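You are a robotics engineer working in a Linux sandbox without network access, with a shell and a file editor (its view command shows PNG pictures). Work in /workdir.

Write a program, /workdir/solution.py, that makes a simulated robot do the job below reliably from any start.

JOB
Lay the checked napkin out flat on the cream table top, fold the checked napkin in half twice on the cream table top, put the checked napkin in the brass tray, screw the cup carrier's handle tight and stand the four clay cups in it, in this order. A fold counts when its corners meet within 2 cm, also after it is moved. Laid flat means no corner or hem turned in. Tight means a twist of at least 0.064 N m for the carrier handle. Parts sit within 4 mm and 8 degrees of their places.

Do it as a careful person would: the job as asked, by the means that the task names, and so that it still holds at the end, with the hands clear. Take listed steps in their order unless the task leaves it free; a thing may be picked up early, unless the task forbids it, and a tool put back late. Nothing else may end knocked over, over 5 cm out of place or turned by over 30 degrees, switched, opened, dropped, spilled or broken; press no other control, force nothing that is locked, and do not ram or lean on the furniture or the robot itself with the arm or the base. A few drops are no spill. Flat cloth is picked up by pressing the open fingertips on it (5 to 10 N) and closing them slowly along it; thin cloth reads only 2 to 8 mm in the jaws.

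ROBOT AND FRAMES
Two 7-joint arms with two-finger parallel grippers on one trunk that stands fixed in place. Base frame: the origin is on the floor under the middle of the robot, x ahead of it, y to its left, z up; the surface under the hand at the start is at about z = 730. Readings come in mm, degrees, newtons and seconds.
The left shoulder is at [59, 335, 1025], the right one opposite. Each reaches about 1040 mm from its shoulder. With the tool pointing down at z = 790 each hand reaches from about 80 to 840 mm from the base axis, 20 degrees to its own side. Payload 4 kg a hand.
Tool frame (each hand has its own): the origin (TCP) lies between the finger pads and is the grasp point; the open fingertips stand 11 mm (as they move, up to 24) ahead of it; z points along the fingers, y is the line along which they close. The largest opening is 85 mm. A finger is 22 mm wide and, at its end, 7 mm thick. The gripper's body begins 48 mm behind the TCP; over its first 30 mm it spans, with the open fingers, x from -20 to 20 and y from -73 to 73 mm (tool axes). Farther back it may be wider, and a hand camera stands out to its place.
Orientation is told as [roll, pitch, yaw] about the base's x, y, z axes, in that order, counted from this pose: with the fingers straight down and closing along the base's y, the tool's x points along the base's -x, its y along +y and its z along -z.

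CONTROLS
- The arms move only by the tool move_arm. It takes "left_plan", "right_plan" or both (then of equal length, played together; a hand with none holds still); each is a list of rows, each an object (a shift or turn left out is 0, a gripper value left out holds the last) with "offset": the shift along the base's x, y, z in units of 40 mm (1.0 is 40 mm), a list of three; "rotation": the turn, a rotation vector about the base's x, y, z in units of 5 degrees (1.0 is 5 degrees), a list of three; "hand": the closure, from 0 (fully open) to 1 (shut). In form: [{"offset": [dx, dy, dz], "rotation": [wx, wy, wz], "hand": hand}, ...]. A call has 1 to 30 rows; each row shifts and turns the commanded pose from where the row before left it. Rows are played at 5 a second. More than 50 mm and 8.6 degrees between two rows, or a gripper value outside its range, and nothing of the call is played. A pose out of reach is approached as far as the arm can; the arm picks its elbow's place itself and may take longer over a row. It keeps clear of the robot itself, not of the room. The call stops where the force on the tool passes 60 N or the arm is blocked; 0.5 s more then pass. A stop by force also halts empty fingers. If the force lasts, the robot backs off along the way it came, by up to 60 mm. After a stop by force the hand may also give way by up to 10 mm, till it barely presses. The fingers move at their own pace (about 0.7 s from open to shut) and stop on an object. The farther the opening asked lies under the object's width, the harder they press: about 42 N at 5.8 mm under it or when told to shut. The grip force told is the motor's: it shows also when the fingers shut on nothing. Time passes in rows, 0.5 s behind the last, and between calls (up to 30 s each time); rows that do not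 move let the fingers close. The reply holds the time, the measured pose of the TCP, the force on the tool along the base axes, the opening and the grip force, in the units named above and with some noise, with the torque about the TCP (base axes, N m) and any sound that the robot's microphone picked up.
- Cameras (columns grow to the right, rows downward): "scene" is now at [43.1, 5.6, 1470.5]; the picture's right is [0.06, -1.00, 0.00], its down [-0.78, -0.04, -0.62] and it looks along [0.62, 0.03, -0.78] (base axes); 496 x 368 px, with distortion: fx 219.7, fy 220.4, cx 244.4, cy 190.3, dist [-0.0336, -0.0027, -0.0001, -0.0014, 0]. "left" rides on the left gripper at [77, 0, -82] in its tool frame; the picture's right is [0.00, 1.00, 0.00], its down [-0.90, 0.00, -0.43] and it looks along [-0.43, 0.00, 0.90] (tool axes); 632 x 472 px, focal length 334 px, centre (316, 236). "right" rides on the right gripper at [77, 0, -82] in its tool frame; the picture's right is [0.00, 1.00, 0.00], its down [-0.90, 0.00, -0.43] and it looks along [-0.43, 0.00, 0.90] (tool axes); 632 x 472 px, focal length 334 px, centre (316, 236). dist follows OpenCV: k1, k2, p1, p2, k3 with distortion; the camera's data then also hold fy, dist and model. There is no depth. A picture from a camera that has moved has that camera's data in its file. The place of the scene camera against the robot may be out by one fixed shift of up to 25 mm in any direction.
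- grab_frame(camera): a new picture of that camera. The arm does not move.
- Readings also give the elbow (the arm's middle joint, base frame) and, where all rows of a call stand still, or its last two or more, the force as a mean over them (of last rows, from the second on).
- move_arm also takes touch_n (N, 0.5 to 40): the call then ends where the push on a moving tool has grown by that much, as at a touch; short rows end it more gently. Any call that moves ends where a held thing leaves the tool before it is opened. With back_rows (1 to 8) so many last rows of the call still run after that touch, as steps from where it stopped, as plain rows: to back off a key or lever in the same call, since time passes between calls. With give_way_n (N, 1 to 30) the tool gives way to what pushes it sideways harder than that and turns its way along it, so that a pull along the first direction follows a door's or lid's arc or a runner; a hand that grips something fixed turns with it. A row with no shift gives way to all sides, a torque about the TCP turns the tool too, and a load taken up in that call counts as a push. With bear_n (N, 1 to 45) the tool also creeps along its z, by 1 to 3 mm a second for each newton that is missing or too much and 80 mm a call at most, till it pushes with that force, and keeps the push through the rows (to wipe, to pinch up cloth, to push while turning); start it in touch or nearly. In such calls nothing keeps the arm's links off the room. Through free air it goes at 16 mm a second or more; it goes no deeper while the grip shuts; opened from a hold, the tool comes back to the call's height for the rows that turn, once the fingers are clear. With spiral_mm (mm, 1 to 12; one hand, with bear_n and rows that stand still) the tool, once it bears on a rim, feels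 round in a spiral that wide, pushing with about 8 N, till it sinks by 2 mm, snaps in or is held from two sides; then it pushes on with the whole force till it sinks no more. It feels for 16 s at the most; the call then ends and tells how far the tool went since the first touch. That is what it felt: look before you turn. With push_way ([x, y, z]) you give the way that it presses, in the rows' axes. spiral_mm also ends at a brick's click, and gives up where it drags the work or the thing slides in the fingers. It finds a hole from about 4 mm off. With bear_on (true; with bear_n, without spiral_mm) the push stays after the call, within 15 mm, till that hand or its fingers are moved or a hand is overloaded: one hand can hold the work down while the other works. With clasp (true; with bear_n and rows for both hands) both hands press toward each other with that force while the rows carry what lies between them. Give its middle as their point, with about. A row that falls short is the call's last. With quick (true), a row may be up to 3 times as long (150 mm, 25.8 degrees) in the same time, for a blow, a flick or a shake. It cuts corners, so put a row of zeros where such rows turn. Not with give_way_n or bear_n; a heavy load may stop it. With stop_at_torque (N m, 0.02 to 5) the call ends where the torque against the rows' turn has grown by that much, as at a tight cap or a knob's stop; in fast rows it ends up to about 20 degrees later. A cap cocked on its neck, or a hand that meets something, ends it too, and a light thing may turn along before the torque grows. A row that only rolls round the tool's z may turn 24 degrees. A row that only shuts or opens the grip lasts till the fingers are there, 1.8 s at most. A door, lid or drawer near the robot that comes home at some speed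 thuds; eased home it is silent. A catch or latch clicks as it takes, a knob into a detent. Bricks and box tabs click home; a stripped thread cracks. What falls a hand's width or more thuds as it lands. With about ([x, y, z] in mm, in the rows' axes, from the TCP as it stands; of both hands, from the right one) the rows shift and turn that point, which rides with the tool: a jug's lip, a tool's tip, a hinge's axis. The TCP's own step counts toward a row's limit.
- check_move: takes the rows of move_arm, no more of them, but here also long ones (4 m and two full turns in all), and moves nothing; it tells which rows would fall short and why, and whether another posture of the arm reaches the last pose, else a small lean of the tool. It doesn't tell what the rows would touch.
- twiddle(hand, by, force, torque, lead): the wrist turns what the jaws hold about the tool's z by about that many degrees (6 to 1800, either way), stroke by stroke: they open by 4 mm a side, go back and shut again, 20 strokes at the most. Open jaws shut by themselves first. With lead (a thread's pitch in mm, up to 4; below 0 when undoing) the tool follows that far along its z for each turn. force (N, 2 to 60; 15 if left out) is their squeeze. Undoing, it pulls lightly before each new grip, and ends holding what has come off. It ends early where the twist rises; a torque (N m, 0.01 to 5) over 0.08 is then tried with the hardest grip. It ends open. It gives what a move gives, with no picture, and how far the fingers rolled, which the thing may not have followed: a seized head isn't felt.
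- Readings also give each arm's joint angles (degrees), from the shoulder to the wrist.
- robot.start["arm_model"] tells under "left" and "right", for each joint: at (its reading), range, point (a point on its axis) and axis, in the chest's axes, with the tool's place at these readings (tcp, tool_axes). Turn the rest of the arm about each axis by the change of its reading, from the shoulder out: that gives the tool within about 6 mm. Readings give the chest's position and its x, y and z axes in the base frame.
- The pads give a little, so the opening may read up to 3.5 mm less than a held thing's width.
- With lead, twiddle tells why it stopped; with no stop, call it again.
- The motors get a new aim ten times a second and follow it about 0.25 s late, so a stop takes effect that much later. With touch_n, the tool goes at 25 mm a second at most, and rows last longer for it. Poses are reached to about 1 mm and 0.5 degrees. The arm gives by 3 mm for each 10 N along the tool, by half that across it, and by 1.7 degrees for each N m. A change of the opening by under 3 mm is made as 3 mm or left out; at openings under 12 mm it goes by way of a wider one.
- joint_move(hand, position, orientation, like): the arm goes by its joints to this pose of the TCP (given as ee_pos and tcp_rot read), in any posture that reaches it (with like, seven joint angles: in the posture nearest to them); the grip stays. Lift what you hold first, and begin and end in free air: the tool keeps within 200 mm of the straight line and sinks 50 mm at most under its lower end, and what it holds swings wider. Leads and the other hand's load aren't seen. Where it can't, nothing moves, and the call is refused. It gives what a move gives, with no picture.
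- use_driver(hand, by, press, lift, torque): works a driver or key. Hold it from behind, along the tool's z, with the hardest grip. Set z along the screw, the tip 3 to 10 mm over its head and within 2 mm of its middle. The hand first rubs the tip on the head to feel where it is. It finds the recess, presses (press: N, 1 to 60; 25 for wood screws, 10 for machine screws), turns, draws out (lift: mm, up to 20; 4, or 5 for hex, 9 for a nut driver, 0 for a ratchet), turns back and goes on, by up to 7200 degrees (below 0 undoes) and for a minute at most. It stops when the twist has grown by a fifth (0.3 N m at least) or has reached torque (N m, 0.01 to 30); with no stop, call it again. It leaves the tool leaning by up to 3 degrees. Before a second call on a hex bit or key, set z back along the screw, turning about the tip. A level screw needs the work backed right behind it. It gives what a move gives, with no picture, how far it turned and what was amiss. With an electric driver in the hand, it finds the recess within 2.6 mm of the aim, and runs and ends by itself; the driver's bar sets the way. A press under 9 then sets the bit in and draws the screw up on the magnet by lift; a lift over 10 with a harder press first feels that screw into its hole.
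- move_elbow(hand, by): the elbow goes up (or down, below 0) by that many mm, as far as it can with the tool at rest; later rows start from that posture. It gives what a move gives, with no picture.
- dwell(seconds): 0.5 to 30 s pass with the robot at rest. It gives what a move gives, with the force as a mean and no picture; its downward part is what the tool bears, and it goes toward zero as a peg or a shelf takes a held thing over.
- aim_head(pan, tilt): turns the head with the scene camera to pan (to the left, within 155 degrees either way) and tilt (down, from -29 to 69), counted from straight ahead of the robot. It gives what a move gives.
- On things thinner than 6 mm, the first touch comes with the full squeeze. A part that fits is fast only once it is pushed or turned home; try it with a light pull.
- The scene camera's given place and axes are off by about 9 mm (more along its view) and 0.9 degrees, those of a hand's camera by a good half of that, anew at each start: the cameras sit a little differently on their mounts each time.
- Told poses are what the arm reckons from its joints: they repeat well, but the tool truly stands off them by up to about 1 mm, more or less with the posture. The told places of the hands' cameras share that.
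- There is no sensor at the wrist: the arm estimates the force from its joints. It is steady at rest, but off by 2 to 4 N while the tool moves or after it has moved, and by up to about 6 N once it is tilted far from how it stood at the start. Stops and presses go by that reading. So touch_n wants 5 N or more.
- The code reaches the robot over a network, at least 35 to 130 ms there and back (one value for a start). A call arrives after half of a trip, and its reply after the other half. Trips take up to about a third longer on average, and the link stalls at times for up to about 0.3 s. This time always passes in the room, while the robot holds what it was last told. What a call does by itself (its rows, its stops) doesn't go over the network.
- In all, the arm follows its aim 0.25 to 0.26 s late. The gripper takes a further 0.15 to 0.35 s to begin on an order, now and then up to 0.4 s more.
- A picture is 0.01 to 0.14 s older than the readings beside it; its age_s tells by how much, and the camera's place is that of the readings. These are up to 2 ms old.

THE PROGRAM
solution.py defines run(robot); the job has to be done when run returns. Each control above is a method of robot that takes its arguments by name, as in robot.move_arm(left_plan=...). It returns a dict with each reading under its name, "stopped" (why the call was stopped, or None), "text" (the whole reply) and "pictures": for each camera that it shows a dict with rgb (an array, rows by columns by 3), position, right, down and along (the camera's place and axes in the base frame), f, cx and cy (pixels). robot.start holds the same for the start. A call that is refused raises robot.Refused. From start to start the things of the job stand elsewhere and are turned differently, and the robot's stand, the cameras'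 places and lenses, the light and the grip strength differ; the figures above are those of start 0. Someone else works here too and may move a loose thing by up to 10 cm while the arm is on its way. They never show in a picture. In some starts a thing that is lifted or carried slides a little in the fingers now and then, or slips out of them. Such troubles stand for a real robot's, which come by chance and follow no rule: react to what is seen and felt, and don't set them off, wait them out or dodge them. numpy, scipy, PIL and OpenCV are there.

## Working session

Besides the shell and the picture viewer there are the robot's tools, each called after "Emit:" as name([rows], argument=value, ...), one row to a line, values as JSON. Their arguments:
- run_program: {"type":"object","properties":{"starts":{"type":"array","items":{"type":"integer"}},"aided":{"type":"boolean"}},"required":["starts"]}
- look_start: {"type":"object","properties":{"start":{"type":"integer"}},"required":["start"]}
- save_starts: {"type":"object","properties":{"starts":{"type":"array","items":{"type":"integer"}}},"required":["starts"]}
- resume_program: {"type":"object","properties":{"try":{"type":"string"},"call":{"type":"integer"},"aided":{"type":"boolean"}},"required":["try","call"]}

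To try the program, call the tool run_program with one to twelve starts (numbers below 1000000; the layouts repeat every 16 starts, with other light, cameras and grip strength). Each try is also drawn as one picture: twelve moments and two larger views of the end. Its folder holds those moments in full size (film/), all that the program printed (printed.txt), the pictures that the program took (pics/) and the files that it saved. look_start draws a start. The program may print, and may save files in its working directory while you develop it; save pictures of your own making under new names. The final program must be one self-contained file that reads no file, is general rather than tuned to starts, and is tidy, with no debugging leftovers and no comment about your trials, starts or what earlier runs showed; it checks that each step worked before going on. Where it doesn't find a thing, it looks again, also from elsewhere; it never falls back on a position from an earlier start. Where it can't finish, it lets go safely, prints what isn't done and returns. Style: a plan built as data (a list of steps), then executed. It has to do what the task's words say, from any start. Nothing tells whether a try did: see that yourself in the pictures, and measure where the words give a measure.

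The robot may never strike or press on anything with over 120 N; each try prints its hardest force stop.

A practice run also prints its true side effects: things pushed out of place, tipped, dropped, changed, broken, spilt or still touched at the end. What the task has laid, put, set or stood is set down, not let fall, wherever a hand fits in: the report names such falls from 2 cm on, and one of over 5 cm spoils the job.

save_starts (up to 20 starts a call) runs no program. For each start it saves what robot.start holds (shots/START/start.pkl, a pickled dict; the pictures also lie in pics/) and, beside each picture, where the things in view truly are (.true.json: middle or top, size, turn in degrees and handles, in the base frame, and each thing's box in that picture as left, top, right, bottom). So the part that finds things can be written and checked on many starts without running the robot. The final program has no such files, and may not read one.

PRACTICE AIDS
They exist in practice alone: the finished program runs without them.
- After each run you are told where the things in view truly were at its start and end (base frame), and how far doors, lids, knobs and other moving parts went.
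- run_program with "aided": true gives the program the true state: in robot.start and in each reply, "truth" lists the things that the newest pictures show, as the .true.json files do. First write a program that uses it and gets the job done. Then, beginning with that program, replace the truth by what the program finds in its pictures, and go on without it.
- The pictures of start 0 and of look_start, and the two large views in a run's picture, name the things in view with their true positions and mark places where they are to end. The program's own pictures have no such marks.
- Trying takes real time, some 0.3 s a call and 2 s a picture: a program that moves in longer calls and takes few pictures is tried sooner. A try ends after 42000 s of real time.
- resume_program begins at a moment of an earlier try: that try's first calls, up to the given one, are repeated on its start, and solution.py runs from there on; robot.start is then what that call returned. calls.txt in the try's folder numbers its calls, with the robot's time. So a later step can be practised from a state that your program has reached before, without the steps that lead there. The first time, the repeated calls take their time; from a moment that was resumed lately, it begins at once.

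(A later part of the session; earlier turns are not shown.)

```bash
cd /workdir; cat src/cell.py src/sight.py
```

```text
from find import *

# --- The table and what stands on it ---
CLEAR_Z = 915.0                             # fingertips this high pass over everything
WALL_ROOM = 150.0                           # this far from the wall at the table's left edge, a hand turns freely
BACK_ZONE = np.array([95.0, -10.0])         # a leaflet leans back behind this point (from the table's middle)
BACK_SLOPE = 54.0
GLANCES = np.array([[0, 0, 0], [-60, 50, 30], [40, -70, 50], [-40, -110, 20], [30, 120, 40]], float)


def column(foot, radius, height):
    """Points on an upright cylinder."""
    return (foot + radius * circle(24) + np.linspace(0, height, 9)[:, None, None] * UP).reshape(-1, 3)


def rim(middle, yaw, side, height):
    """Points on the upper edges and the lower corners of a square thing."""
    corners = rectangle(at_height(middle, TABLE_Z + height), yaw, side, side)
    return np.vstack([np.linspace(corners, np.roll(corners, 1, axis=0), 25).reshape(-1, 3), corners - height * UP])


class Cell:
    """What is known of the table, and the ways to find out more and to move over it."""

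    def __init__(self, rig):
        self.rig = rig
        self.mounts, self.tints = {}, {}
        self.table = self.tray = self.tray_home = self.carrier = self.handle = self.napkin = None
        self.cups = []
        self.folds, self.folded_away = 0, False
        self.last_look = None

    def at(self, x, y, height=0.0):
        """A point counted from the table's middle."""
        return self.table + [x, y, height]

    def wall(self):
        return self.table[1] + TABLE_HALF[1]

    def look(self, side):
        picture = self.rig.call("grab_frame", camera=side)["pictures"][side]
        self.last_look = Look(picture, self.mounts[side], self.rig.pose(side), self.rig.width(side), self.tints.get(side))
        self.tints[side] = self.last_look.table_tint
        return self.last_look

    def search(self, what, finder, side, target, height, others=None):
        """Looks down on the target, then from elsewhere, till the finder finds its thing."""
        for glance in GLANCES:
            spot = at_height(target + glance, target[2])
            spot[1] = min(spot[1], self.wall() - 105) if side == LEFT else spot[1]
            self.travel({side: looking(side, spot, height + glance[2]), **(others or {})})
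            found = finder(self.look(side))
            if found is not None:
                return found
        raise Trouble(f"{what} cannot be found")

    def resting(self, side):
        """Where a hand waits, out of the other's way and view."""
        return reachable(side, Pose(self.at(-170, 260 if side == LEFT else -300, 290), 180, width=OPEN))

    def travel(self, goals, over=CLEAR_Z):
        """Takes the hands to their goals, crossing the table no lower than `over` and away from the wall."""
        def raised(poses, limit=np.inf):
            tips = {side: np.clip(pose.tip, [-np.inf, -np.inf, over], [np.inf, limit, np.inf]) for side, pose in poses.items()}
            return Leg({side: pose if (tips[side] == pose.tip).all() else reachable(side, pose.but(tip=tips[side]))
                        for side, pose in poses.items()}, rows=0)

        now = {side: self.rig.pose(side) for side in goals}
        turning = LEFT in goals and abs(wrap(goals[LEFT].yaw - now[LEFT].yaw)) > 15
        limit = self.wall() - WALL_ROOM if turning else np.inf
        self.rig.reach(raised(now), raised(now, limit), raised(goals, limit), raised(goals), Leg(goals))

    def things(self, but=None):
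        """The points of each thing that stands about, but for the one at `but`."""
        upright = [(cup, CUP_RADIUS, CUP_HEIGHT) for cup in self.cups] + [(self.handle, HANDLE_RADIUS, HANDLE_HEIGHT)]
        return [rim(*self.carrier, 2 * CARRIER_HALF, CARRIER_TOP), rim(*self.tray, TRAY_SIDE, TRAY_RIM)] + [
            column(*thing) for thing in upright if thing[0] is not None and (but is None or apart(thing[0], but) > 20)]

    def clearance(self, pose, width, but=None):
        """How near the hand comes to the wall, the leaflet, the things and, behind its fingers, the table."""
        blocks = hand_corners(pose, width) - self.table
        x, y, z = blocks.reshape(-1, 3).T
        slope = np.radians(BACK_SLOPE)
        leaflet = np.maximum(BACK_ZONE[1] - y, z * np.cos(slope) - (x - BACK_ZONE[0]) * np.sin(slope))
        return min(hand_distance(pose, width, np.vstack(self.things(but))), leaflet.min(),
                   TABLE_HALF[1] - y.max(), blocks[2:, :, 2].min())

    def note_standing(self, look):
        """Takes over what the look shows of the carrier, its handle and the cups; True if all are known."""
        self.carrier = find_carrier(look, self.table) or self.carrier
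        handle = find_handle(look, self.table)
        self.handle = self.handle if handle is None else handle
        self.note_cups(look, find_cups(look, self.table))
        return True if self.carrier and self.handle is not None and len(self.cups) == 4 else None

    def note_cups(self, look, cups):
        """Keeps the cups known before, unless the look shows that they are gone."""
        self.cups = (cups + [old for old in self.cups if all(apart(old, cup) > 45 for cup in cups)
                             and not shows_table(look, old + CUP_HEIGHT * UP, CUP_RADIUS - 8)])[:4]


def calibrate(cell):
    """Finds how the hand cameras sit on their mounts."""
    rig = cell.rig
    for side in (LEFT, RIGHT):
        mount = find_mount(rig.robot.start["pictures"][side], rig.pose(side))
        cell.mounts[side] = np.zeros(6) if mount is None else mount


def survey(cell):
    """Finds the table and the things that stand on it."""
    right, left = np.array([470.0, -280.0, TABLE_Z]), np.array([560.0, 300.0, TABLE_Z])
    for side, target in ((LEFT, left), (RIGHT, right)):
        if cell.rig.swing(side, looking(side, target, 470)):
            raise Trouble(f"the {side} arm was stopped on its way to look")
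    cell.table = cell.search("the table", find_table, RIGHT, right, 470)
    cell.search("the carrier with its handle and cups", cell.note_standing, LEFT, cell.at(-60, 270), 500,
                {RIGHT: looking(RIGHT, cell.at(-70, -250), 470)})


def slide_tray(cell, near, goal):
    """Takes the tray, which is near that point, by its near rim and slides it to the goal (middle and yaw)."""
    def grip(place, height, width=None):
        middle, yaw = place
        return {RIGHT: reachable(RIGHT, Pose(at_height(middle - (TRAY_SIDE / 2 - 1.5) * heading(yaw), TABLE_Z + height),
                                             yaw + 90, width=width), heading(yaw))}

    rig = cell.rig
    cell.tray = cell.search("the tray", lambda look: find_tray(look, cell.table), RIGHT, near, 470)
    before, (place, yaw) = cell.last_look, goal(cell.tray)
    if apart(cell.tray[0], place) < 12 and abs(cell.tray[1] - yaw) < 4:
        return
    cell.travel(grip(cell.tray, 70, 36))
    if has_moved("brass", before, cell.look(RIGHT), grip(cell.tray, TRAY_RIM)[RIGHT].tip):
        raise Trouble("the tray has been moved")
    rig.reach(Leg(grip(cell.tray, 10), speed=150), Leg(grip(cell.tray, 10, SHUT)))
    if not 1 < rig.width(RIGHT) < 8:
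        raise Trouble("the tray's rim is not in the jaws")
    rig.reach(Leg(grip((place, yaw), 10), speed=160), Leg(grip((place, yaw), 10)), Leg(grip((place, yaw), 10, 30)),
              Leg(grip((place, yaw), 70)))
    cell.tray = (place, yaw)


def park_tray(cell):
    """Makes room for the napkin."""
    def back_corner(tray):
        cell.tray_home = cell.tray_home or tray
        return cell.at(184, -345), 0.0

    slide_tray(cell, cell.tray[0] if cell.tray else cell.at(-70, -250), back_corner)


def return_tray(cell):
    slide_tray(cell, cell.tray[0], lambda tray: cell.tray_home)
import cv2
import numpy as np
from scipy.ndimage import gaussian_filter1d, minimum_filter1d
from scipy.optimize import least_squares
from scipy.spatial.transform import Rotation

from motion import *

# --- Cameras ---


class View:
    """A picture with its camera; `mount` corrects the told place (shift and turn, camera axes)."""

    def __init__(self, picture, mount=np.zeros(6)):
        self.picture = picture
        self.rgb = np.asarray(picture["rgb"], np.float32)
        told = np.array([picture["right"], picture["down"], picture["along"]], float).T
        told = Rotation.from_matrix(told).as_matrix()
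        self.position = np.array(picture["position"], float) + told @ mount[:3]
        self.axes = told @ Rotation.from_rotvec(mount[3:], degrees=True).as_matrix()
        self.focal = np.array([picture["f"], picture.get("fy", picture["f"])])
        self.centre = np.array([picture["cx"], picture["cy"]]) - 0.5
        self.lens = picture.get("dist")

    def project(self, points):
        local = (np.asarray(points, float) - self.position) @ self.axes
        flat = local[..., :2] / np.maximum(local[..., 2:], 1e-3)
        if self.lens is not None:
            spread = np.minimum((flat ** 2).sum(-1, keepdims=True), 4)
            flat = flat * (1 + self.lens[0] * spread + self.lens[1] * spread ** 2)
        return flat * self.focal + self.centre


def sample(image, pixels, outside=np.nan):
    """The image's values at the pixels (..., 2)."""
    grid = np.asarray(pixels, np.float32).reshape(-1, pixels.shape[-2], 2)
    values = cv2.remap(image, grid, None, cv2.INTER_LINEAR, borderValue=(outside,) * 4)
    return values.reshape(pixels.shape[:-1] + image.shape[2:])


def edge_steps(image, pixels, normals, reach):
    """How far along each normal the image rises most steeply, and how steeply."""
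    steps = np.arange(-reach - 1, reach + 1.1, 0.5)
    profile = sample(image, pixels[:, None] + steps[:, None] * normals[:, None])
    rise = np.nan_to_num(profile[:, 4:] - profile[:, :-4])
    best = np.clip(rise.argmax(1), 1, rise.shape[1] - 2)
    before, peak, after = (rise[np.arange(len(best)), best + k] for k in (-1, 0, 1))
    fine = np.clip((after - before) / np.maximum(4 * peak - 2 * before - 2 * after, 1e-6), -1, 1)
    return steps[2:-2][best] + 0.5 * fine, peak


def fit_edges(image, outline, guess, spread, contrast, reaches=(6, 3, 2)):
    """Fits parameters so that the outline lies on the image's edges. outline(parameters) gives
    the pixels and their normals toward the higher side; spread is how far each parameter may
    stray. Returns the parameters and the share of the outline that lies on an edge."""
    fitted = np.array(guess, float)
    for reach in reaches:
        pixels, normals = outline(fitted)
        steps, rises = edge_steps(image, pixels, normals, reach)
        weights = np.clip(rises / contrast, 0, 1) ** 2
        found = pixels + steps[:, None] * normals

        def misses(parameters):
            return ((outline(parameters)[0] - found) * normals).sum(1)

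        fitted = least_squares(lambda p: np.r_[weights * misses(p), (p - guess) / spread * 0.3],
                               fitted, loss="cauchy", f_scale=reach / 4, x_scale=spread, max_nfev=12).x
    return fitted, float(np.mean((np.abs(misses(fitted)) < 1.2) & (weights > 0.5)))


def edge_pixels(view, points, along, higher):
    """Pixels of edge points, and their normals toward the side that `higher` points to."""
    pixels = view.project(points)
    tangents = view.project(points + along) - pixels
    normals = tangents[:, ::-1] * [1, -1] / np.linalg.norm(tangents, axis=1, keepdims=True)
    sides = np.sign(((view.project(points + higher) - pixels) * normals).sum(1, keepdims=True))
    return pixels, normals * sides


def open_finger_edges():
    """Points on the edges of the fully opened fingers (tool axes), with the edges' directions
    and the directions toward their brighter sides."""
    edges = [((10.9, 43.8, -22), (10.9, 43.8, 5), (0, 1, 0), 12),
             ((10.9, 49.1, -22), (10.9, 49.1, 2), (0, -1, 0), 12),
             ((10.9, 44.8, -25.8), (10.9, 48.1, -25.8), (0, 0, 1), 6),
             ((-10.85, 42.5, -16), (-10.85, 42.5, 6), (-1, 0, 0), 12),
             ((6, 42.5, 11.45), (-6, 42.5, 11.45), (0, 0, 1), 8),
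             ((8, 42.5, -25.7), (-8, 42.5, -25.7), (0, 0, 1), 8)]
    rows = [np.array([point, unit(np.subtract(end, start)), brighter]) * [1, finger, 1]
            for finger in (1, -1) for start, end, brighter, count in edges
            for point in np.linspace(start, end, count)]
    return np.array(rows).transpose(1, 0, 2)


def brightness(view):
    return np.log(cv2.GaussianBlur(view.rgb.mean(2), (0, 0), 0.8) + 8)


def find_mount(picture, pose):
    """How a hand camera truly sits, from where it sees its open fingers; None if unsure."""
    points, along, brighter = open_finger_edges() @ pose.axes().T
    points += pose.tcp()
    view = View(picture)
    image = brightness(view)
    normals = 3 * edge_pixels(view, points, along, brighter)[1]
    shifts = np.mgrid[-14:15, -14:15, -24:25:2].reshape(3, -1).T
    pixels = view.project(points - (shifts @ view.axes.T)[:, None])
    rises = np.nan_to_num(sample(image, pixels + normals) - sample(image, pixels - normals))
    guess = np.r_[shifts[np.clip(rises, -0.25, 0.25).sum(1).argmax()], 0, 0, 0]
    mount, share = fit_edges(image, lambda m: edge_pixels(View(picture, m), points, along, brighter),
                             guess, np.array([3, 3, 6, 0.4, 0.4, 0.4]), 0.15, (5, 3, 2))
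    return mount if share > 0.75 else None
```

```bash
cd /workdir; cat src/find.py
```

```text
from sight import *

# --- The things of the job (mm) ---
TABLE_Z, TABLE_HALF = 730.0, np.array([320.0, 480.0])
NAPKIN_SIDE = 334.0
STRIPE_PERIOD, STRIPE_OFF_MIDDLE = 29.8, 4.25   # the middle stripe misses the napkin's middle
TRAY_SIDE, TRAY_RIM, TRAY_FLOOR = 245.0, 22.0, 4.0
CARRIER_HALF, CARRIER_TOP, HOLE_OUT, HOLE_RADIUS = 80.0, 32.0, 60.7, 23.4
CUP_RADIUS, CUP_FOOT_RADIUS, CUP_HEIGHT, CUP_SEAT = 28.5, 19.0, 64.0, 9.0
HANDLE_HEIGHT, HANDLE_RADIUS, KNOB_MIDDLE, STEM_RADIUS, FOOT_HEIGHT = 127.0, 13.5, 112.0, 3.3, 13.5

# Outlines from the foot up, as (height, radius).
CUP_SHAPE = np.array([(0, CUP_FOOT_RADIUS), (CUP_HEIGHT, CUP_RADIUS)])
HANDLE_SHAPE = np.array([(0, 12.3), (FOOT_HEIGHT, 12.3), (FOOT_HEIGHT + 1, STEM_RADIUS), (94, STEM_RADIUS),
                         (99, HANDLE_RADIUS), (HANDLE_HEIGHT, HANDLE_RADIUS)])


class Look(View):
    """A hand camera's view with its colours told apart, relative to the table's own colour."""

    def __init__(self, picture, mount, pose, width, table_tint=None):
        super().__init__(picture, mount)
        hand = np.zeros(self.rgb.shape[:2], np.uint8)
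        for block in hand_corners(pose, width)[:7]:
            cv2.fillConvexPoly(hand, cv2.convexHull(self.project(block).astype(np.int32)), 1)
        self.seen = np.float32(cv2.dilate(hand, disc(3)) == 0)
        logs = np.log(cv2.GaussianBlur(self.rgb, (0, 0), 0.7) + 4)
        self.green = np.ascontiguousarray(logs[..., 1])
        tint = logs[..., :2] - logs[..., 1:]
        if table_tint is None:
            pale = (np.abs(tint).max(2) < 0.5) & (self.green > np.percentile(self.green, 60)) & (self.seen > 0)
            table_tint = np.median(tint[:len(pale) // 2][pale[:len(pale) // 2]], axis=0)
        self.table_tint = table_tint
        reddish, yellowish = (tint - table_tint).transpose(2, 0, 1)
        self.tinted = np.float32(np.abs(reddish) + np.abs(yellowish))
        self.pale = self.green - self.tinted
        lit = logs[..., 0] > np.percentile(logs[..., 0][self.tinted <= max(self.tinted.min(), 0.15)], 70) - 1.0
        self.red = np.float32(reddish - yellowish) * lit * self.seen
        self.brass = np.float32(yellowish - reddish > 0.3) * self.seen
        self.brown = np.float32((reddish > 0.2) & (self.red < 0.7)) * self.seen * (1 - self.brass)


def disc(radius):
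    return cv2.getStructuringElement(cv2.MORPH_ELLIPSE, (2 * radius + 1,) * 2)


def circle(count):
    return np.array([heading(angle) for angle in np.arange(count) * 360 / count])


class Ground:
    """A level plane round a point, as a map of 1 mm squares: columns along x, rows along y."""

    def __init__(self, centre, reach, z):
        self.origin = np.round(centre[:2]) - reach
        x, y = np.meshgrid(*(np.arange(2 * r) for r in np.broadcast_to(reach, 2)))
        self.points = np.dstack([x + self.origin[0], y + self.origin[1], np.full(x.shape, z)])

    def draw(self, look, image):
        return sample(image, look.project(self.points), 0)

    def place(self, column_row):
        return at_height(np.asarray(column_row) + self.origin, TABLE_Z)

    def before_leaflet(self, table):
        """Leaves out the leaflet, which has pictures of the very things."""
        return (self.points[..., 0] < table[0] + 125) | (self.points[..., 1] < table[1] - 20)

    def within(self, table, margin=0.0):
        return (np.abs(self.points[..., :2] - table[:2]) < TABLE_HALF + margin).all(2)


def largest_outline(mask):
    outlines = cv2.findContours(np.uint8(mask), cv2.RETR_EXTERNAL, cv2.CHAIN_APPROX_NONE)[0]
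    return max(outlines, key=cv2.contourArea)[:, 0] if outlines else None


def edge_score(look, image, points, higher, contrast, worst=-1):
    """How well outlines (..., points, 3) lie on edges, up to 1; hidden points count 0."""
    rise = sample(image, look.project(points + higher)) - sample(image, look.project(points - higher))
    return (np.clip(np.nan_to_num(rise) / contrast, worst, 1) * sample(look.seen, look.project(points), 0)).mean(-1)


def fit_place(look, image, outline, guess, contrast):
    """Fits a thing's place; outline(place) gives its edge points and the way to their brighter side."""
    def pixels(place):
        points, higher, along = outline(place)
        return edge_pixels(look, points, along, higher)

    image = np.where(look.seen > 0, image, np.float32("nan"))
    return fit_edges(image, pixels, guess, np.full(len(guess), 5.0), contrast, (4, 2))


def find_table(look):
    """The table's middle, from its near right corner."""
    ground = Ground(look.position, 420, TABLE_Z)
    tinted, light, seen, brass = (ground.draw(look, image) for image in (look.tinted, look.green, look.seen, look.brass))
    cream = (tinted < 0.25) & (light > np.percentile(look.green, 80) - 0.7)
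    shares = []
    for axis, length in ((1, 320), (0, 160)):
        def inside(image, mm=4):
            return np.roll(image, -mm, axis)

        step = np.maximum((inside(tinted, -4) - inside(tinted)) / 0.12, (inside(light) - inside(light, -4)) / 0.4)
        edge = np.clip(step, 0, 1) * inside(cream) * inside(cream, 9) * inside(seen * (1 - brass), -4)
        shares.append(cv2.blur(np.float32(edge), (5, length) if axis else (length, 5),
                               anchor=(2, 0) if axis else (0, 2), borderType=cv2.BORDER_CONSTANT))
    score = shares[0] * shares[1]
    row, column = np.unravel_index(score.argmax(), score.shape)
    return ground.place(np.array([column, row]) + TABLE_HALF) if score.max() > 0.3 else None


def find_tray(look, table):
    """The tray's middle and yaw."""
    ground = Ground(table, TABLE_HALF.astype(int) + 25, TABLE_Z + TRAY_RIM)
    brass = np.uint8(ground.draw(look, look.brass) > 0.5)
    outline = largest_outline(cv2.morphologyEx(cv2.morphologyEx(brass, cv2.MORPH_CLOSE, disc(3)),
                                               cv2.MORPH_OPEN, disc(2)))
    if outline is None:
        return None
    middle, sides, yaw = cv2.minAreaRect(outline)
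    if np.abs(np.array(sides) - TRAY_SIDE).max() > 9:
        return None
    return ground.place(middle), wrap(yaw, 90)


def carrier_outline(place):
    """Edges of the carrier's top plate; the plate is lighter than its holes, the table lighter still."""
    rim = circle(20)
    out = circle(4)
    side = np.cross(UP, out)
    steps = np.linspace(-60, 60, 10)[:, None, None]
    points = np.vstack([(HOLE_OUT * circle(8)[1::2, None] + HOLE_RADIUS * rim).reshape(-1, 3),
                        (CARRIER_HALF * out + steps * side).reshape(-1, 3)])
    higher = np.vstack([np.tile(rim, (4, 1)), np.tile(out, (len(steps), 1))])
    turn = Rotation.from_euler("z", place[2], degrees=True)
    higher = turn.apply(higher)
    return turn.apply(points) + at_height(place, TABLE_Z + CARRIER_TOP), higher, np.cross(UP, higher)


def find_carrier(look, table):
    """The carrier's middle and yaw."""
    ground = Ground(table, TABLE_HALF.astype(int) + 25, TABLE_Z + CARRIER_TOP)
    brown = ground.draw(look, look.brown) * (ground.points[..., 0] < table[0] + 110)
    filled = cv2.blur(np.float32(brown), (130, 130))
    if filled.max() < 0.7:
        return None
    spots = ground.points[::3, ::3][filled[::3, ::3] > filled.max() - 0.1] * [1, 1, 0]
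    best = (-1, None)
    for yaw in range(-45, 45, 3):
        points, higher, _ = carrier_outline([0, 0, yaw])
        scores = edge_score(look, look.green, spots[:, None] + points, 4 * higher, 0.4)
        best = max(best, (scores.max(), [*spots[scores.argmax(), :2], yaw]))
    place, share = fit_place(look, look.green, carrier_outline, best[1], 0.12)
    in_view = sample(look.seen, look.project(carrier_outline(place)[0]), 0).mean()
    return (at_height(place, TABLE_Z), place[2]) if share > 0.4 and in_view > 0.9 else None


def follow_carrier(look, carrier):
    """The carrier's middle and yaw, if it still stands about there."""
    place, share = fit_place(look, look.green, carrier_outline, [*carrier[0][:2], carrier[1]], 0.12)
    return (at_height(place, TABLE_Z), place[2]) if share > 0.25 and apart(place, carrier[0]) < 8 else None


def cup_score(look, feet, step=2.2, contrast=0.5):
    """How well upright cups with their feet at these points (..., 3) fit the picture: the rim's
    inner edge on the camera's side, its outer edge on the far side."""
    feet = np.asarray(feet, float)[..., None, :]
    away = (feet - look.position) * [1, 1, 0] + 1e-6
    away = away / np.linalg.norm(away, axis=-1, keepdims=True)
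    rim = circle(32)
    ways = rim[:, :1] * away + rim[:, 1:2] * np.cross(UP, away)
    radii = np.where(rim[:, :1] > -0.1, CUP_RADIUS - 0.6, CUP_RADIUS - 3.3)
    return edge_score(look, look.pale, feet + CUP_HEIGHT * UP + radii * ways, step * ways, contrast, 0)


def hole_filled(look, hole):
    """Whether a cup stands in that hole of the carrier; None if the picture does not tell."""
    ways = circle(24)
    empty = edge_score(look, look.green, at_height(hole, TABLE_Z + CARRIER_TOP) + HOLE_RADIUS * ways, 2.2 * ways, 0.4, 0)
    filled = cup_score(look, hole + np.mgrid[-3:4, -3:4, :1].reshape(3, -1).T).max()
    return bool(filled > empty) if max(filled, empty) > 0.6 and abs(filled - empty) > 0.12 else None


def follow_cup(look, foot):
    """The foot of the upright cup, if it stands about there."""
    spots = foot + np.mgrid[-8:8.1:0.5, -8:8.1:0.5, :1].reshape(3, -1).T
    scores = cup_score(look, spots, 1.2, 2.5)
    found = spots[scores >= 0.97 * scores.max()].mean(0)
    return found if cup_score(look, found) > 0.5 and apart(found, foot) < 7 else None


def find_cups(look, table, lift=0.0):
    """The feet of the upright cups that stand that high over the table, the clearest first."""
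    ground = Ground(table, TABLE_HALF.astype(int), TABLE_Z + lift + CUP_HEIGHT)
    brown = ground.draw(look, look.brown) * ground.before_leaflet(table)
    spots = ground.points[::2, ::2][cv2.blur(np.float32(brown), (37, 37))[::2, ::2] > 0.85] - CUP_HEIGHT * UP
    scores = cup_score(look, spots) if len(spots) else np.zeros(1)
    cups = []
    while scores.max() > 0.8:
        spot = spots[scores.argmax()]
        scores[np.linalg.norm(spots - spot, axis=1) < 50] = -1
        cups.append(follow_cup(look, spot))
    return [cup for cup in cups if cup is not None]


def handle_outline(look, foot):
    """Edges of the upright handle's brass foot and stem, and of its knob."""
    away = unit(at_height(foot - look.position, 0))
    across = np.cross(UP, away)
    arc = circle(24)
    arc = arc[(arc[:, 0] > -0.3) & (np.abs(arc[:, 1]) > 0.4)]
    ways = arc[:, :1] * away + arc[:, 1:2] * across
    radii = np.r_[np.full(5, STEM_RADIUS), np.full(4, HANDLE_RADIUS - 0.5)][:, None]
    heights = np.r_[np.linspace(25, 60, 5), np.linspace(105, 118, 4)][:, None]
    points = [12.3 * ways + FOOT_HEIGHT * UP] + [sign * radii * across + heights * UP for sign in (1, -1)]
    higher = [ways] + [np.tile(sign * across, (len(radii), 1)) for sign in (1, -1)]
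    along = [np.cross(UP, ways), np.tile(UP, (2 * len(radii), 1))]
    return foot + np.vstack(points), np.vstack(higher), np.vstack(along)


def find_handle(look, table):
    """The foot of the handle that stands loose on the table."""
    ground = Ground(table, TABLE_HALF.astype(int), TABLE_Z + FOOT_HEIGHT / 2)
    brass = np.float32(ground.draw(look, look.brass))
    scores = cv2.blur(brass, (15, 15)) - 2 * cv2.blur(brass, (61, 61))
    spots = ground.points[scores > 0.25] * [1, 1, 0] + TABLE_Z * UP
    if not len(spots):
        return None
    foot = spots[:, None] + 9 * circle(12) + FOOT_HEIGHT / 2 * UP
    knob = spots[:, None] + 9 * circle(12) + KNOB_MIDDLE * UP
    stem = spots[:, None] + np.linspace(20, 90, 12)[:, None] * UP
    scores = (sample(look.brass, look.project(foot), 0) + sample(look.brown, look.project(knob), 0)
              + sample(np.maximum(look.brass, look.brown), look.project(stem), 0)).mean(1)
    if scores.max() < 2.2:
        return None
    guess = spots[scores > scores.max() - 0.1].mean(0)[:2]
    place, share = fit_place(look, -look.tinted, lambda p: handle_outline(look, at_height(p, TABLE_Z)), guess, 0.15)
    return at_height(place, TABLE_Z) if share > 0.4 else None


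def shows_foot(look, foot):
    """Whether the handle's brass foot is at that point."""
    return sample(look.brass, look.project(foot + 9 * circle(24) + FOOT_HEIGHT * UP), 0).mean() > 0.4


def shows_table(look, point, radius):
    """Whether a good part of the level circle round the point shows the bare table."""
    bare = look.seen * (look.tinted < 0.15) * (look.green > np.median(look.green) - 0.3)
    return sample(np.float32(bare), look.project(point + radius * circle(24)), 0).mean() > 0.4


def find_lying(look, table, shape, known):
    """The middle of a thing of that shape that lies on its side, and the azimuth from its foot to its top.
    `known` holds the points of each thing that is not meant."""
    free = look.seen.copy()
    for points in known:
        cv2.fillConvexPoly(free, cv2.convexHull(look.project(points).astype(np.int32)), 0)
    ground = Ground(table, TABLE_HALF.astype(int), TABLE_Z + shape[[0, -1], 1].mean())
    coloured = np.float32(ground.draw(look, (2 * np.maximum(look.brown, look.brass) - 1) * free) * ground.before_leaflet(table))
    outline = np.vstack([shape, shape[::-1] * [1, -1]]) - [shape[-1, 0] / 2, 0]

    def best_match(image, yaws):
        matches = []
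        for yaw in yaws:
            corners = np.int32(outline @ [heading(yaw)[:2], heading(yaw + 90)[:2]] * 16 + 80 * 16)
            inside = cv2.fillPoly(np.zeros((161, 161), np.float32), [corners], 1, shift=4)
            around = cv2.dilate(inside, disc(7)) - inside
            scores = cv2.filter2D(image, -1, (inside / inside.sum() - around / around.sum()) / 2, borderType=cv2.BORDER_CONSTANT)
            matches.append((scores.max(), np.unravel_index(scores.argmax(), scores.shape)[::-1], yaw))
        return max(matches)

    _, (column, row), yaw = best_match(coloured, range(0, 360, 10))
    left, top = max(column - 90, 0), max(row - 90, 0)
    score, (column, row), yaw = best_match(coloured[top:row + 90, left:column + 90], range(yaw - 8, yaw + 9))
    return (ground.place([left + column, top + row]), yaw) if score > 0.45 else None


@dataclass
class Corner:
    tip: np.ndarray
    inward: np.ndarray
    angle: float
    square: float       # 1 where the weave runs along the edges of a right angle, -1 across them


class Napkin:
    """The napkin's outline as seen from above."""

    def __init__(self, ground, red, outline):
        self.mask = cv2.fillPoly(np.zeros(red.shape, np.uint8), [outline], 1)
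        self.ground = ground
        self.spread = cv2.contourArea(outline) / NAPKIN_SIDE ** 2
        self.middle = ground.place(np.argwhere(self.mask).mean(0)[::-1])
        self.outline = self.even_steps(outline + ground.origin)
        slope = cv2.Sobel(red, cv2.CV_32F, 1, 0) + 1j * cv2.Sobel(red, cv2.CV_32F, 0, 1)
        self.weave = slope ** 4 / (np.abs(slope) ** 2 + 1e-6) * cv2.erode(self.mask, disc(4))

    @staticmethod
    def even_steps(outline):
        """The outline in steps of 1 mm, anticlockwise."""
        if cv2.contourArea(np.float32(outline), oriented=True) < 0:
            outline = outline[::-1]
        loop = gaussian_filter1d(outline.astype(float), 1.5, axis=0, mode="wrap")
        loop = np.vstack([loop, loop[:1]])
        way = np.r_[0, np.cumsum(np.linalg.norm(np.diff(loop, axis=0), axis=1))]
        steps = np.arange(int(way[-1]))
        return np.c_[np.interp(steps, way, loop[:, 0]), np.interp(steps, way, loop[:, 1]), np.full(len(steps), TABLE_Z)]

    def corners(self):
        """Where the outline sticks out."""
        def along(mm):
            return np.roll(self.outline, -mm, axis=0)

        ahead, back = along(22) - self.outline, along(-22) - self.outline
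        angles = np.degrees(np.arctan2(np.cross(ahead, back)[:, 2], (ahead * back).sum(1))) % 360
        corners = []
        for i in np.flatnonzero((angles == minimum_filter1d(angles, 37, mode="wrap")) & (angles < 140)):
            ahead, back = (unit(along(26 * way)[i] - along(5 * way)[i]) for way in (1, -1))
            inward = unit(ahead + back)
            near = np.linalg.norm(self.ground.points - self.outline[i] - 24 * inward, axis=2) < 26
            weave = self.weave[near].sum() / (np.abs(self.weave[near]).sum() + 1e-6)
            square = -np.real(weave * np.exp(-4j * np.radians(azimuth(inward))))
            corners.append(Corner(self.outline[i] - inward, inward, np.degrees(np.arccos(ahead @ back)), square))
        return corners

    def quadrangle(self):
        """The four points where straight lines through the outline's sides meet, anticlockwise."""
        box = self.box()
        lines = []
        for start, end in zip(box, np.roll(box, -1, axis=0)):
            along = unit(end - start)
            share = (self.outline - start) @ along / apart(start, end)
            depth = (self.outline - start) @ np.cross(UP, along)
            side = self.outline[(np.abs(share - 0.5) < 0.42) & (depth < 50)]
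            if len(side) < 20:
                return box
            x, y, *point = cv2.fitLine(np.float32(side[:, :2]), cv2.DIST_HUBER, 0, 0.01, 0.01).ravel()
            lines.append([-y, x, np.dot([-y, x], point)])
        pairs = np.stack([np.roll(lines, 1, axis=0), lines], axis=1)
        return np.array([at_height(np.linalg.solve(pair[:, :2], pair[:, 2]), TABLE_Z) for pair in pairs])

    def four_corners(self):
        """Where the outline reaches farthest toward each corner of its quadrangle."""
        ways = [unit(corner - self.middle) for corner in self.quadrangle()]
        return [Corner(self.outline[np.argmax(self.outline @ way)], -way, 90.0, 1.0) for way in ways]

    def box(self):
        """The smallest rectangle round the outline, anticlockwise from the near right corner."""
        middle, sides, yaw = cv2.minAreaRect(np.float32(self.outline[:, :2]))
        if abs(wrap(yaw, 180)) > 45:
            sides = sides[::-1]
        return rectangle(at_height(middle, TABLE_Z), wrap(yaw, 90), *sides)

    def blunt(self):
        """How far the outline stays away from each corner of its quadrangle."""
        return np.linalg.norm(self.quadrangle()[:, None] - self.outline, axis=2).min(1)


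def rectangle(middle, yaw, length, width):
    """Its corners, anticlockwise from the near right one."""
    signs = np.array([[-1, -1], [1, -1], [1, 1], [-1, 1]])
    return middle + signs @ [length / 2 * heading(yaw), width / 2 * heading(yaw + 90)]


def side_lengths(corners):
    return np.linalg.norm(corners - np.roll(corners, -1, axis=0), axis=1)


def to_stripe(look, point, way, band=12.0):
    """How far it is from the point, along the way, to the middle of the nearest white stripe."""
    steps = np.arange(-30, 30) + 0.5
    pixels = look.project(point + 2 * UP + steps[:, None] * way + np.linspace(-band, band, 24)[:, None, None] * np.cross(UP, way))
    profile = sample(look.red, pixels, 0).sum(0) / (sample(look.seen, pixels, 0).sum(0) + 1e-3)
    wave = (profile.mean() - profile) @ np.exp(2j * np.pi * steps / STRIPE_PERIOD)
    return float(np.angle(wave) * STRIPE_PERIOD / (2 * np.pi))


def find_edge(look, point, outward):
    """Where the cloth ends, from the point outward, and the way along that edge (anticlockwise)."""
    along, depths = np.cross(UP, outward), np.arange(-10, 40, 0.25)
    patch = point + 1.5 * UP + np.arange(-29.5, 30)[:, None, None] * along + depths[:, None] * outward
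    red = sample(look.red, look.project(patch), 0)
    ends = np.where(red > np.percentile(red, 90) / 2, depths, depths[0]).max(1)
    before, after = np.percentile(ends.reshape(2, -1), 65, axis=1)
    if not depths[0] < min(before, after) <= max(before, after) < depths[-1] or abs(after - before) > 8:
        raise Trouble("the napkin's edge is not where it was seen")
    return point + (before + after) / 2 * outward, unit(30 * along + (after - before) * outward)


def wider_margin(look, corners):
    """1 if the stripes leave the wider margin at the cloth's far edge, -1 if at its near edge."""
    near_right, far_right, far_left, near_left = corners
    margins = 0.0
    for share in (0.55, 0.7, 0.85):
        near, far = near_right + share * (near_left - near_right), far_right + share * (far_left - far_right)
        way = unit(far - near)
        margins += to_stripe(look, far - 48 * way, -way) - to_stripe(look, near + 48 * way, way)
    return np.sign(margins)


def cloth_middle(look, corners, inset):
    """Where the cloth is halved between its near and far edge, that far inside its left edge
    (or its right one, below 0). Counting by the stripes leaves wrinkles out of account."""
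    near, far = corners[[3, 2]] if inset > 0 else corners[:2]
    way, beyond = unit(far - near), wider_margin(look, corners) * STRIPE_OFF_MIDDLE
    middle = (near + far) / 2 - inset * np.cross(UP, way)
    return middle + to_stripe(look, middle - beyond * way, way) * way


def has_moved(colour, before, now, place):
    """Whether, near the place, one look shows that colour where the other shows the bare table."""
    ground = Ground(place, 130, place[2])
    there = [ground.draw(look, getattr(look, colour)) > 0.7 for look in (before, now)]
    bare = [cv2.erode(np.uint8(ground.draw(look, look.seen * (look.tinted < 0.2)) > 0.5), disc(11)) for look in (before, now)]
    return (there[0] * bare[1]).sum() + (there[1] * bare[0]).sum() > 250


def find_napkin(look, table, z=TABLE_Z + 1):
    """The napkin, if all of it is in the picture."""
    ground = Ground(table, TABLE_HALF.astype(int) + 30, z)
    red = ground.draw(look, look.red)
    checks = cv2.morphologyEx(np.uint8((red > 0.6) & ground.within(table, 5)), cv2.MORPH_OPEN, disc(1))
    stripes = np.uint8((red > 0.13) & (ground.draw(look, look.tinted) < 0.5)) & cv2.dilate(checks, disc(11))
    stripes = cv2.morphologyEx(stripes, cv2.MORPH_OPEN, disc(2))
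    outline = largest_outline(cv2.morphologyEx(checks | stripes, cv2.MORPH_CLOSE, disc(8)))
    if outline is None or cv2.contourArea(outline) < 0.05 * NAPKIN_SIDE ** 2:
        return None
    napkin = Napkin(ground, red, outline)
    napkin.whole = not (cv2.dilate(napkin.mask, disc(4)) & (ground.draw(look, look.seen) < 0.5)).any()
    return napkin


def pair_score(first, second):
    """How much two corners of the outline look like the two ends of one hem."""
    length, way = apart(first.tip, second.tip), unit(second.tip - first.tip)
    score = 3 * min(length / NAPKIN_SIDE, 1) - max(length - NAPKIN_SIDE - 12, 0) / 15
    slants = [wrap(azimuth(first.inward) - azimuth(way)), wrap(azimuth(-way) - azimuth(second.inward))]
    side = np.sign(sum(slants))
    for corner, slant in zip((first, second), slants):
        score += 0.5 * corner.square - max(corner.angle - 95, 0) / 30 - max(75 - corner.angle, 0) / 100
        score -= min(abs(side * slant - corner.angle / 2) / 30, 1.5)
    return score
```

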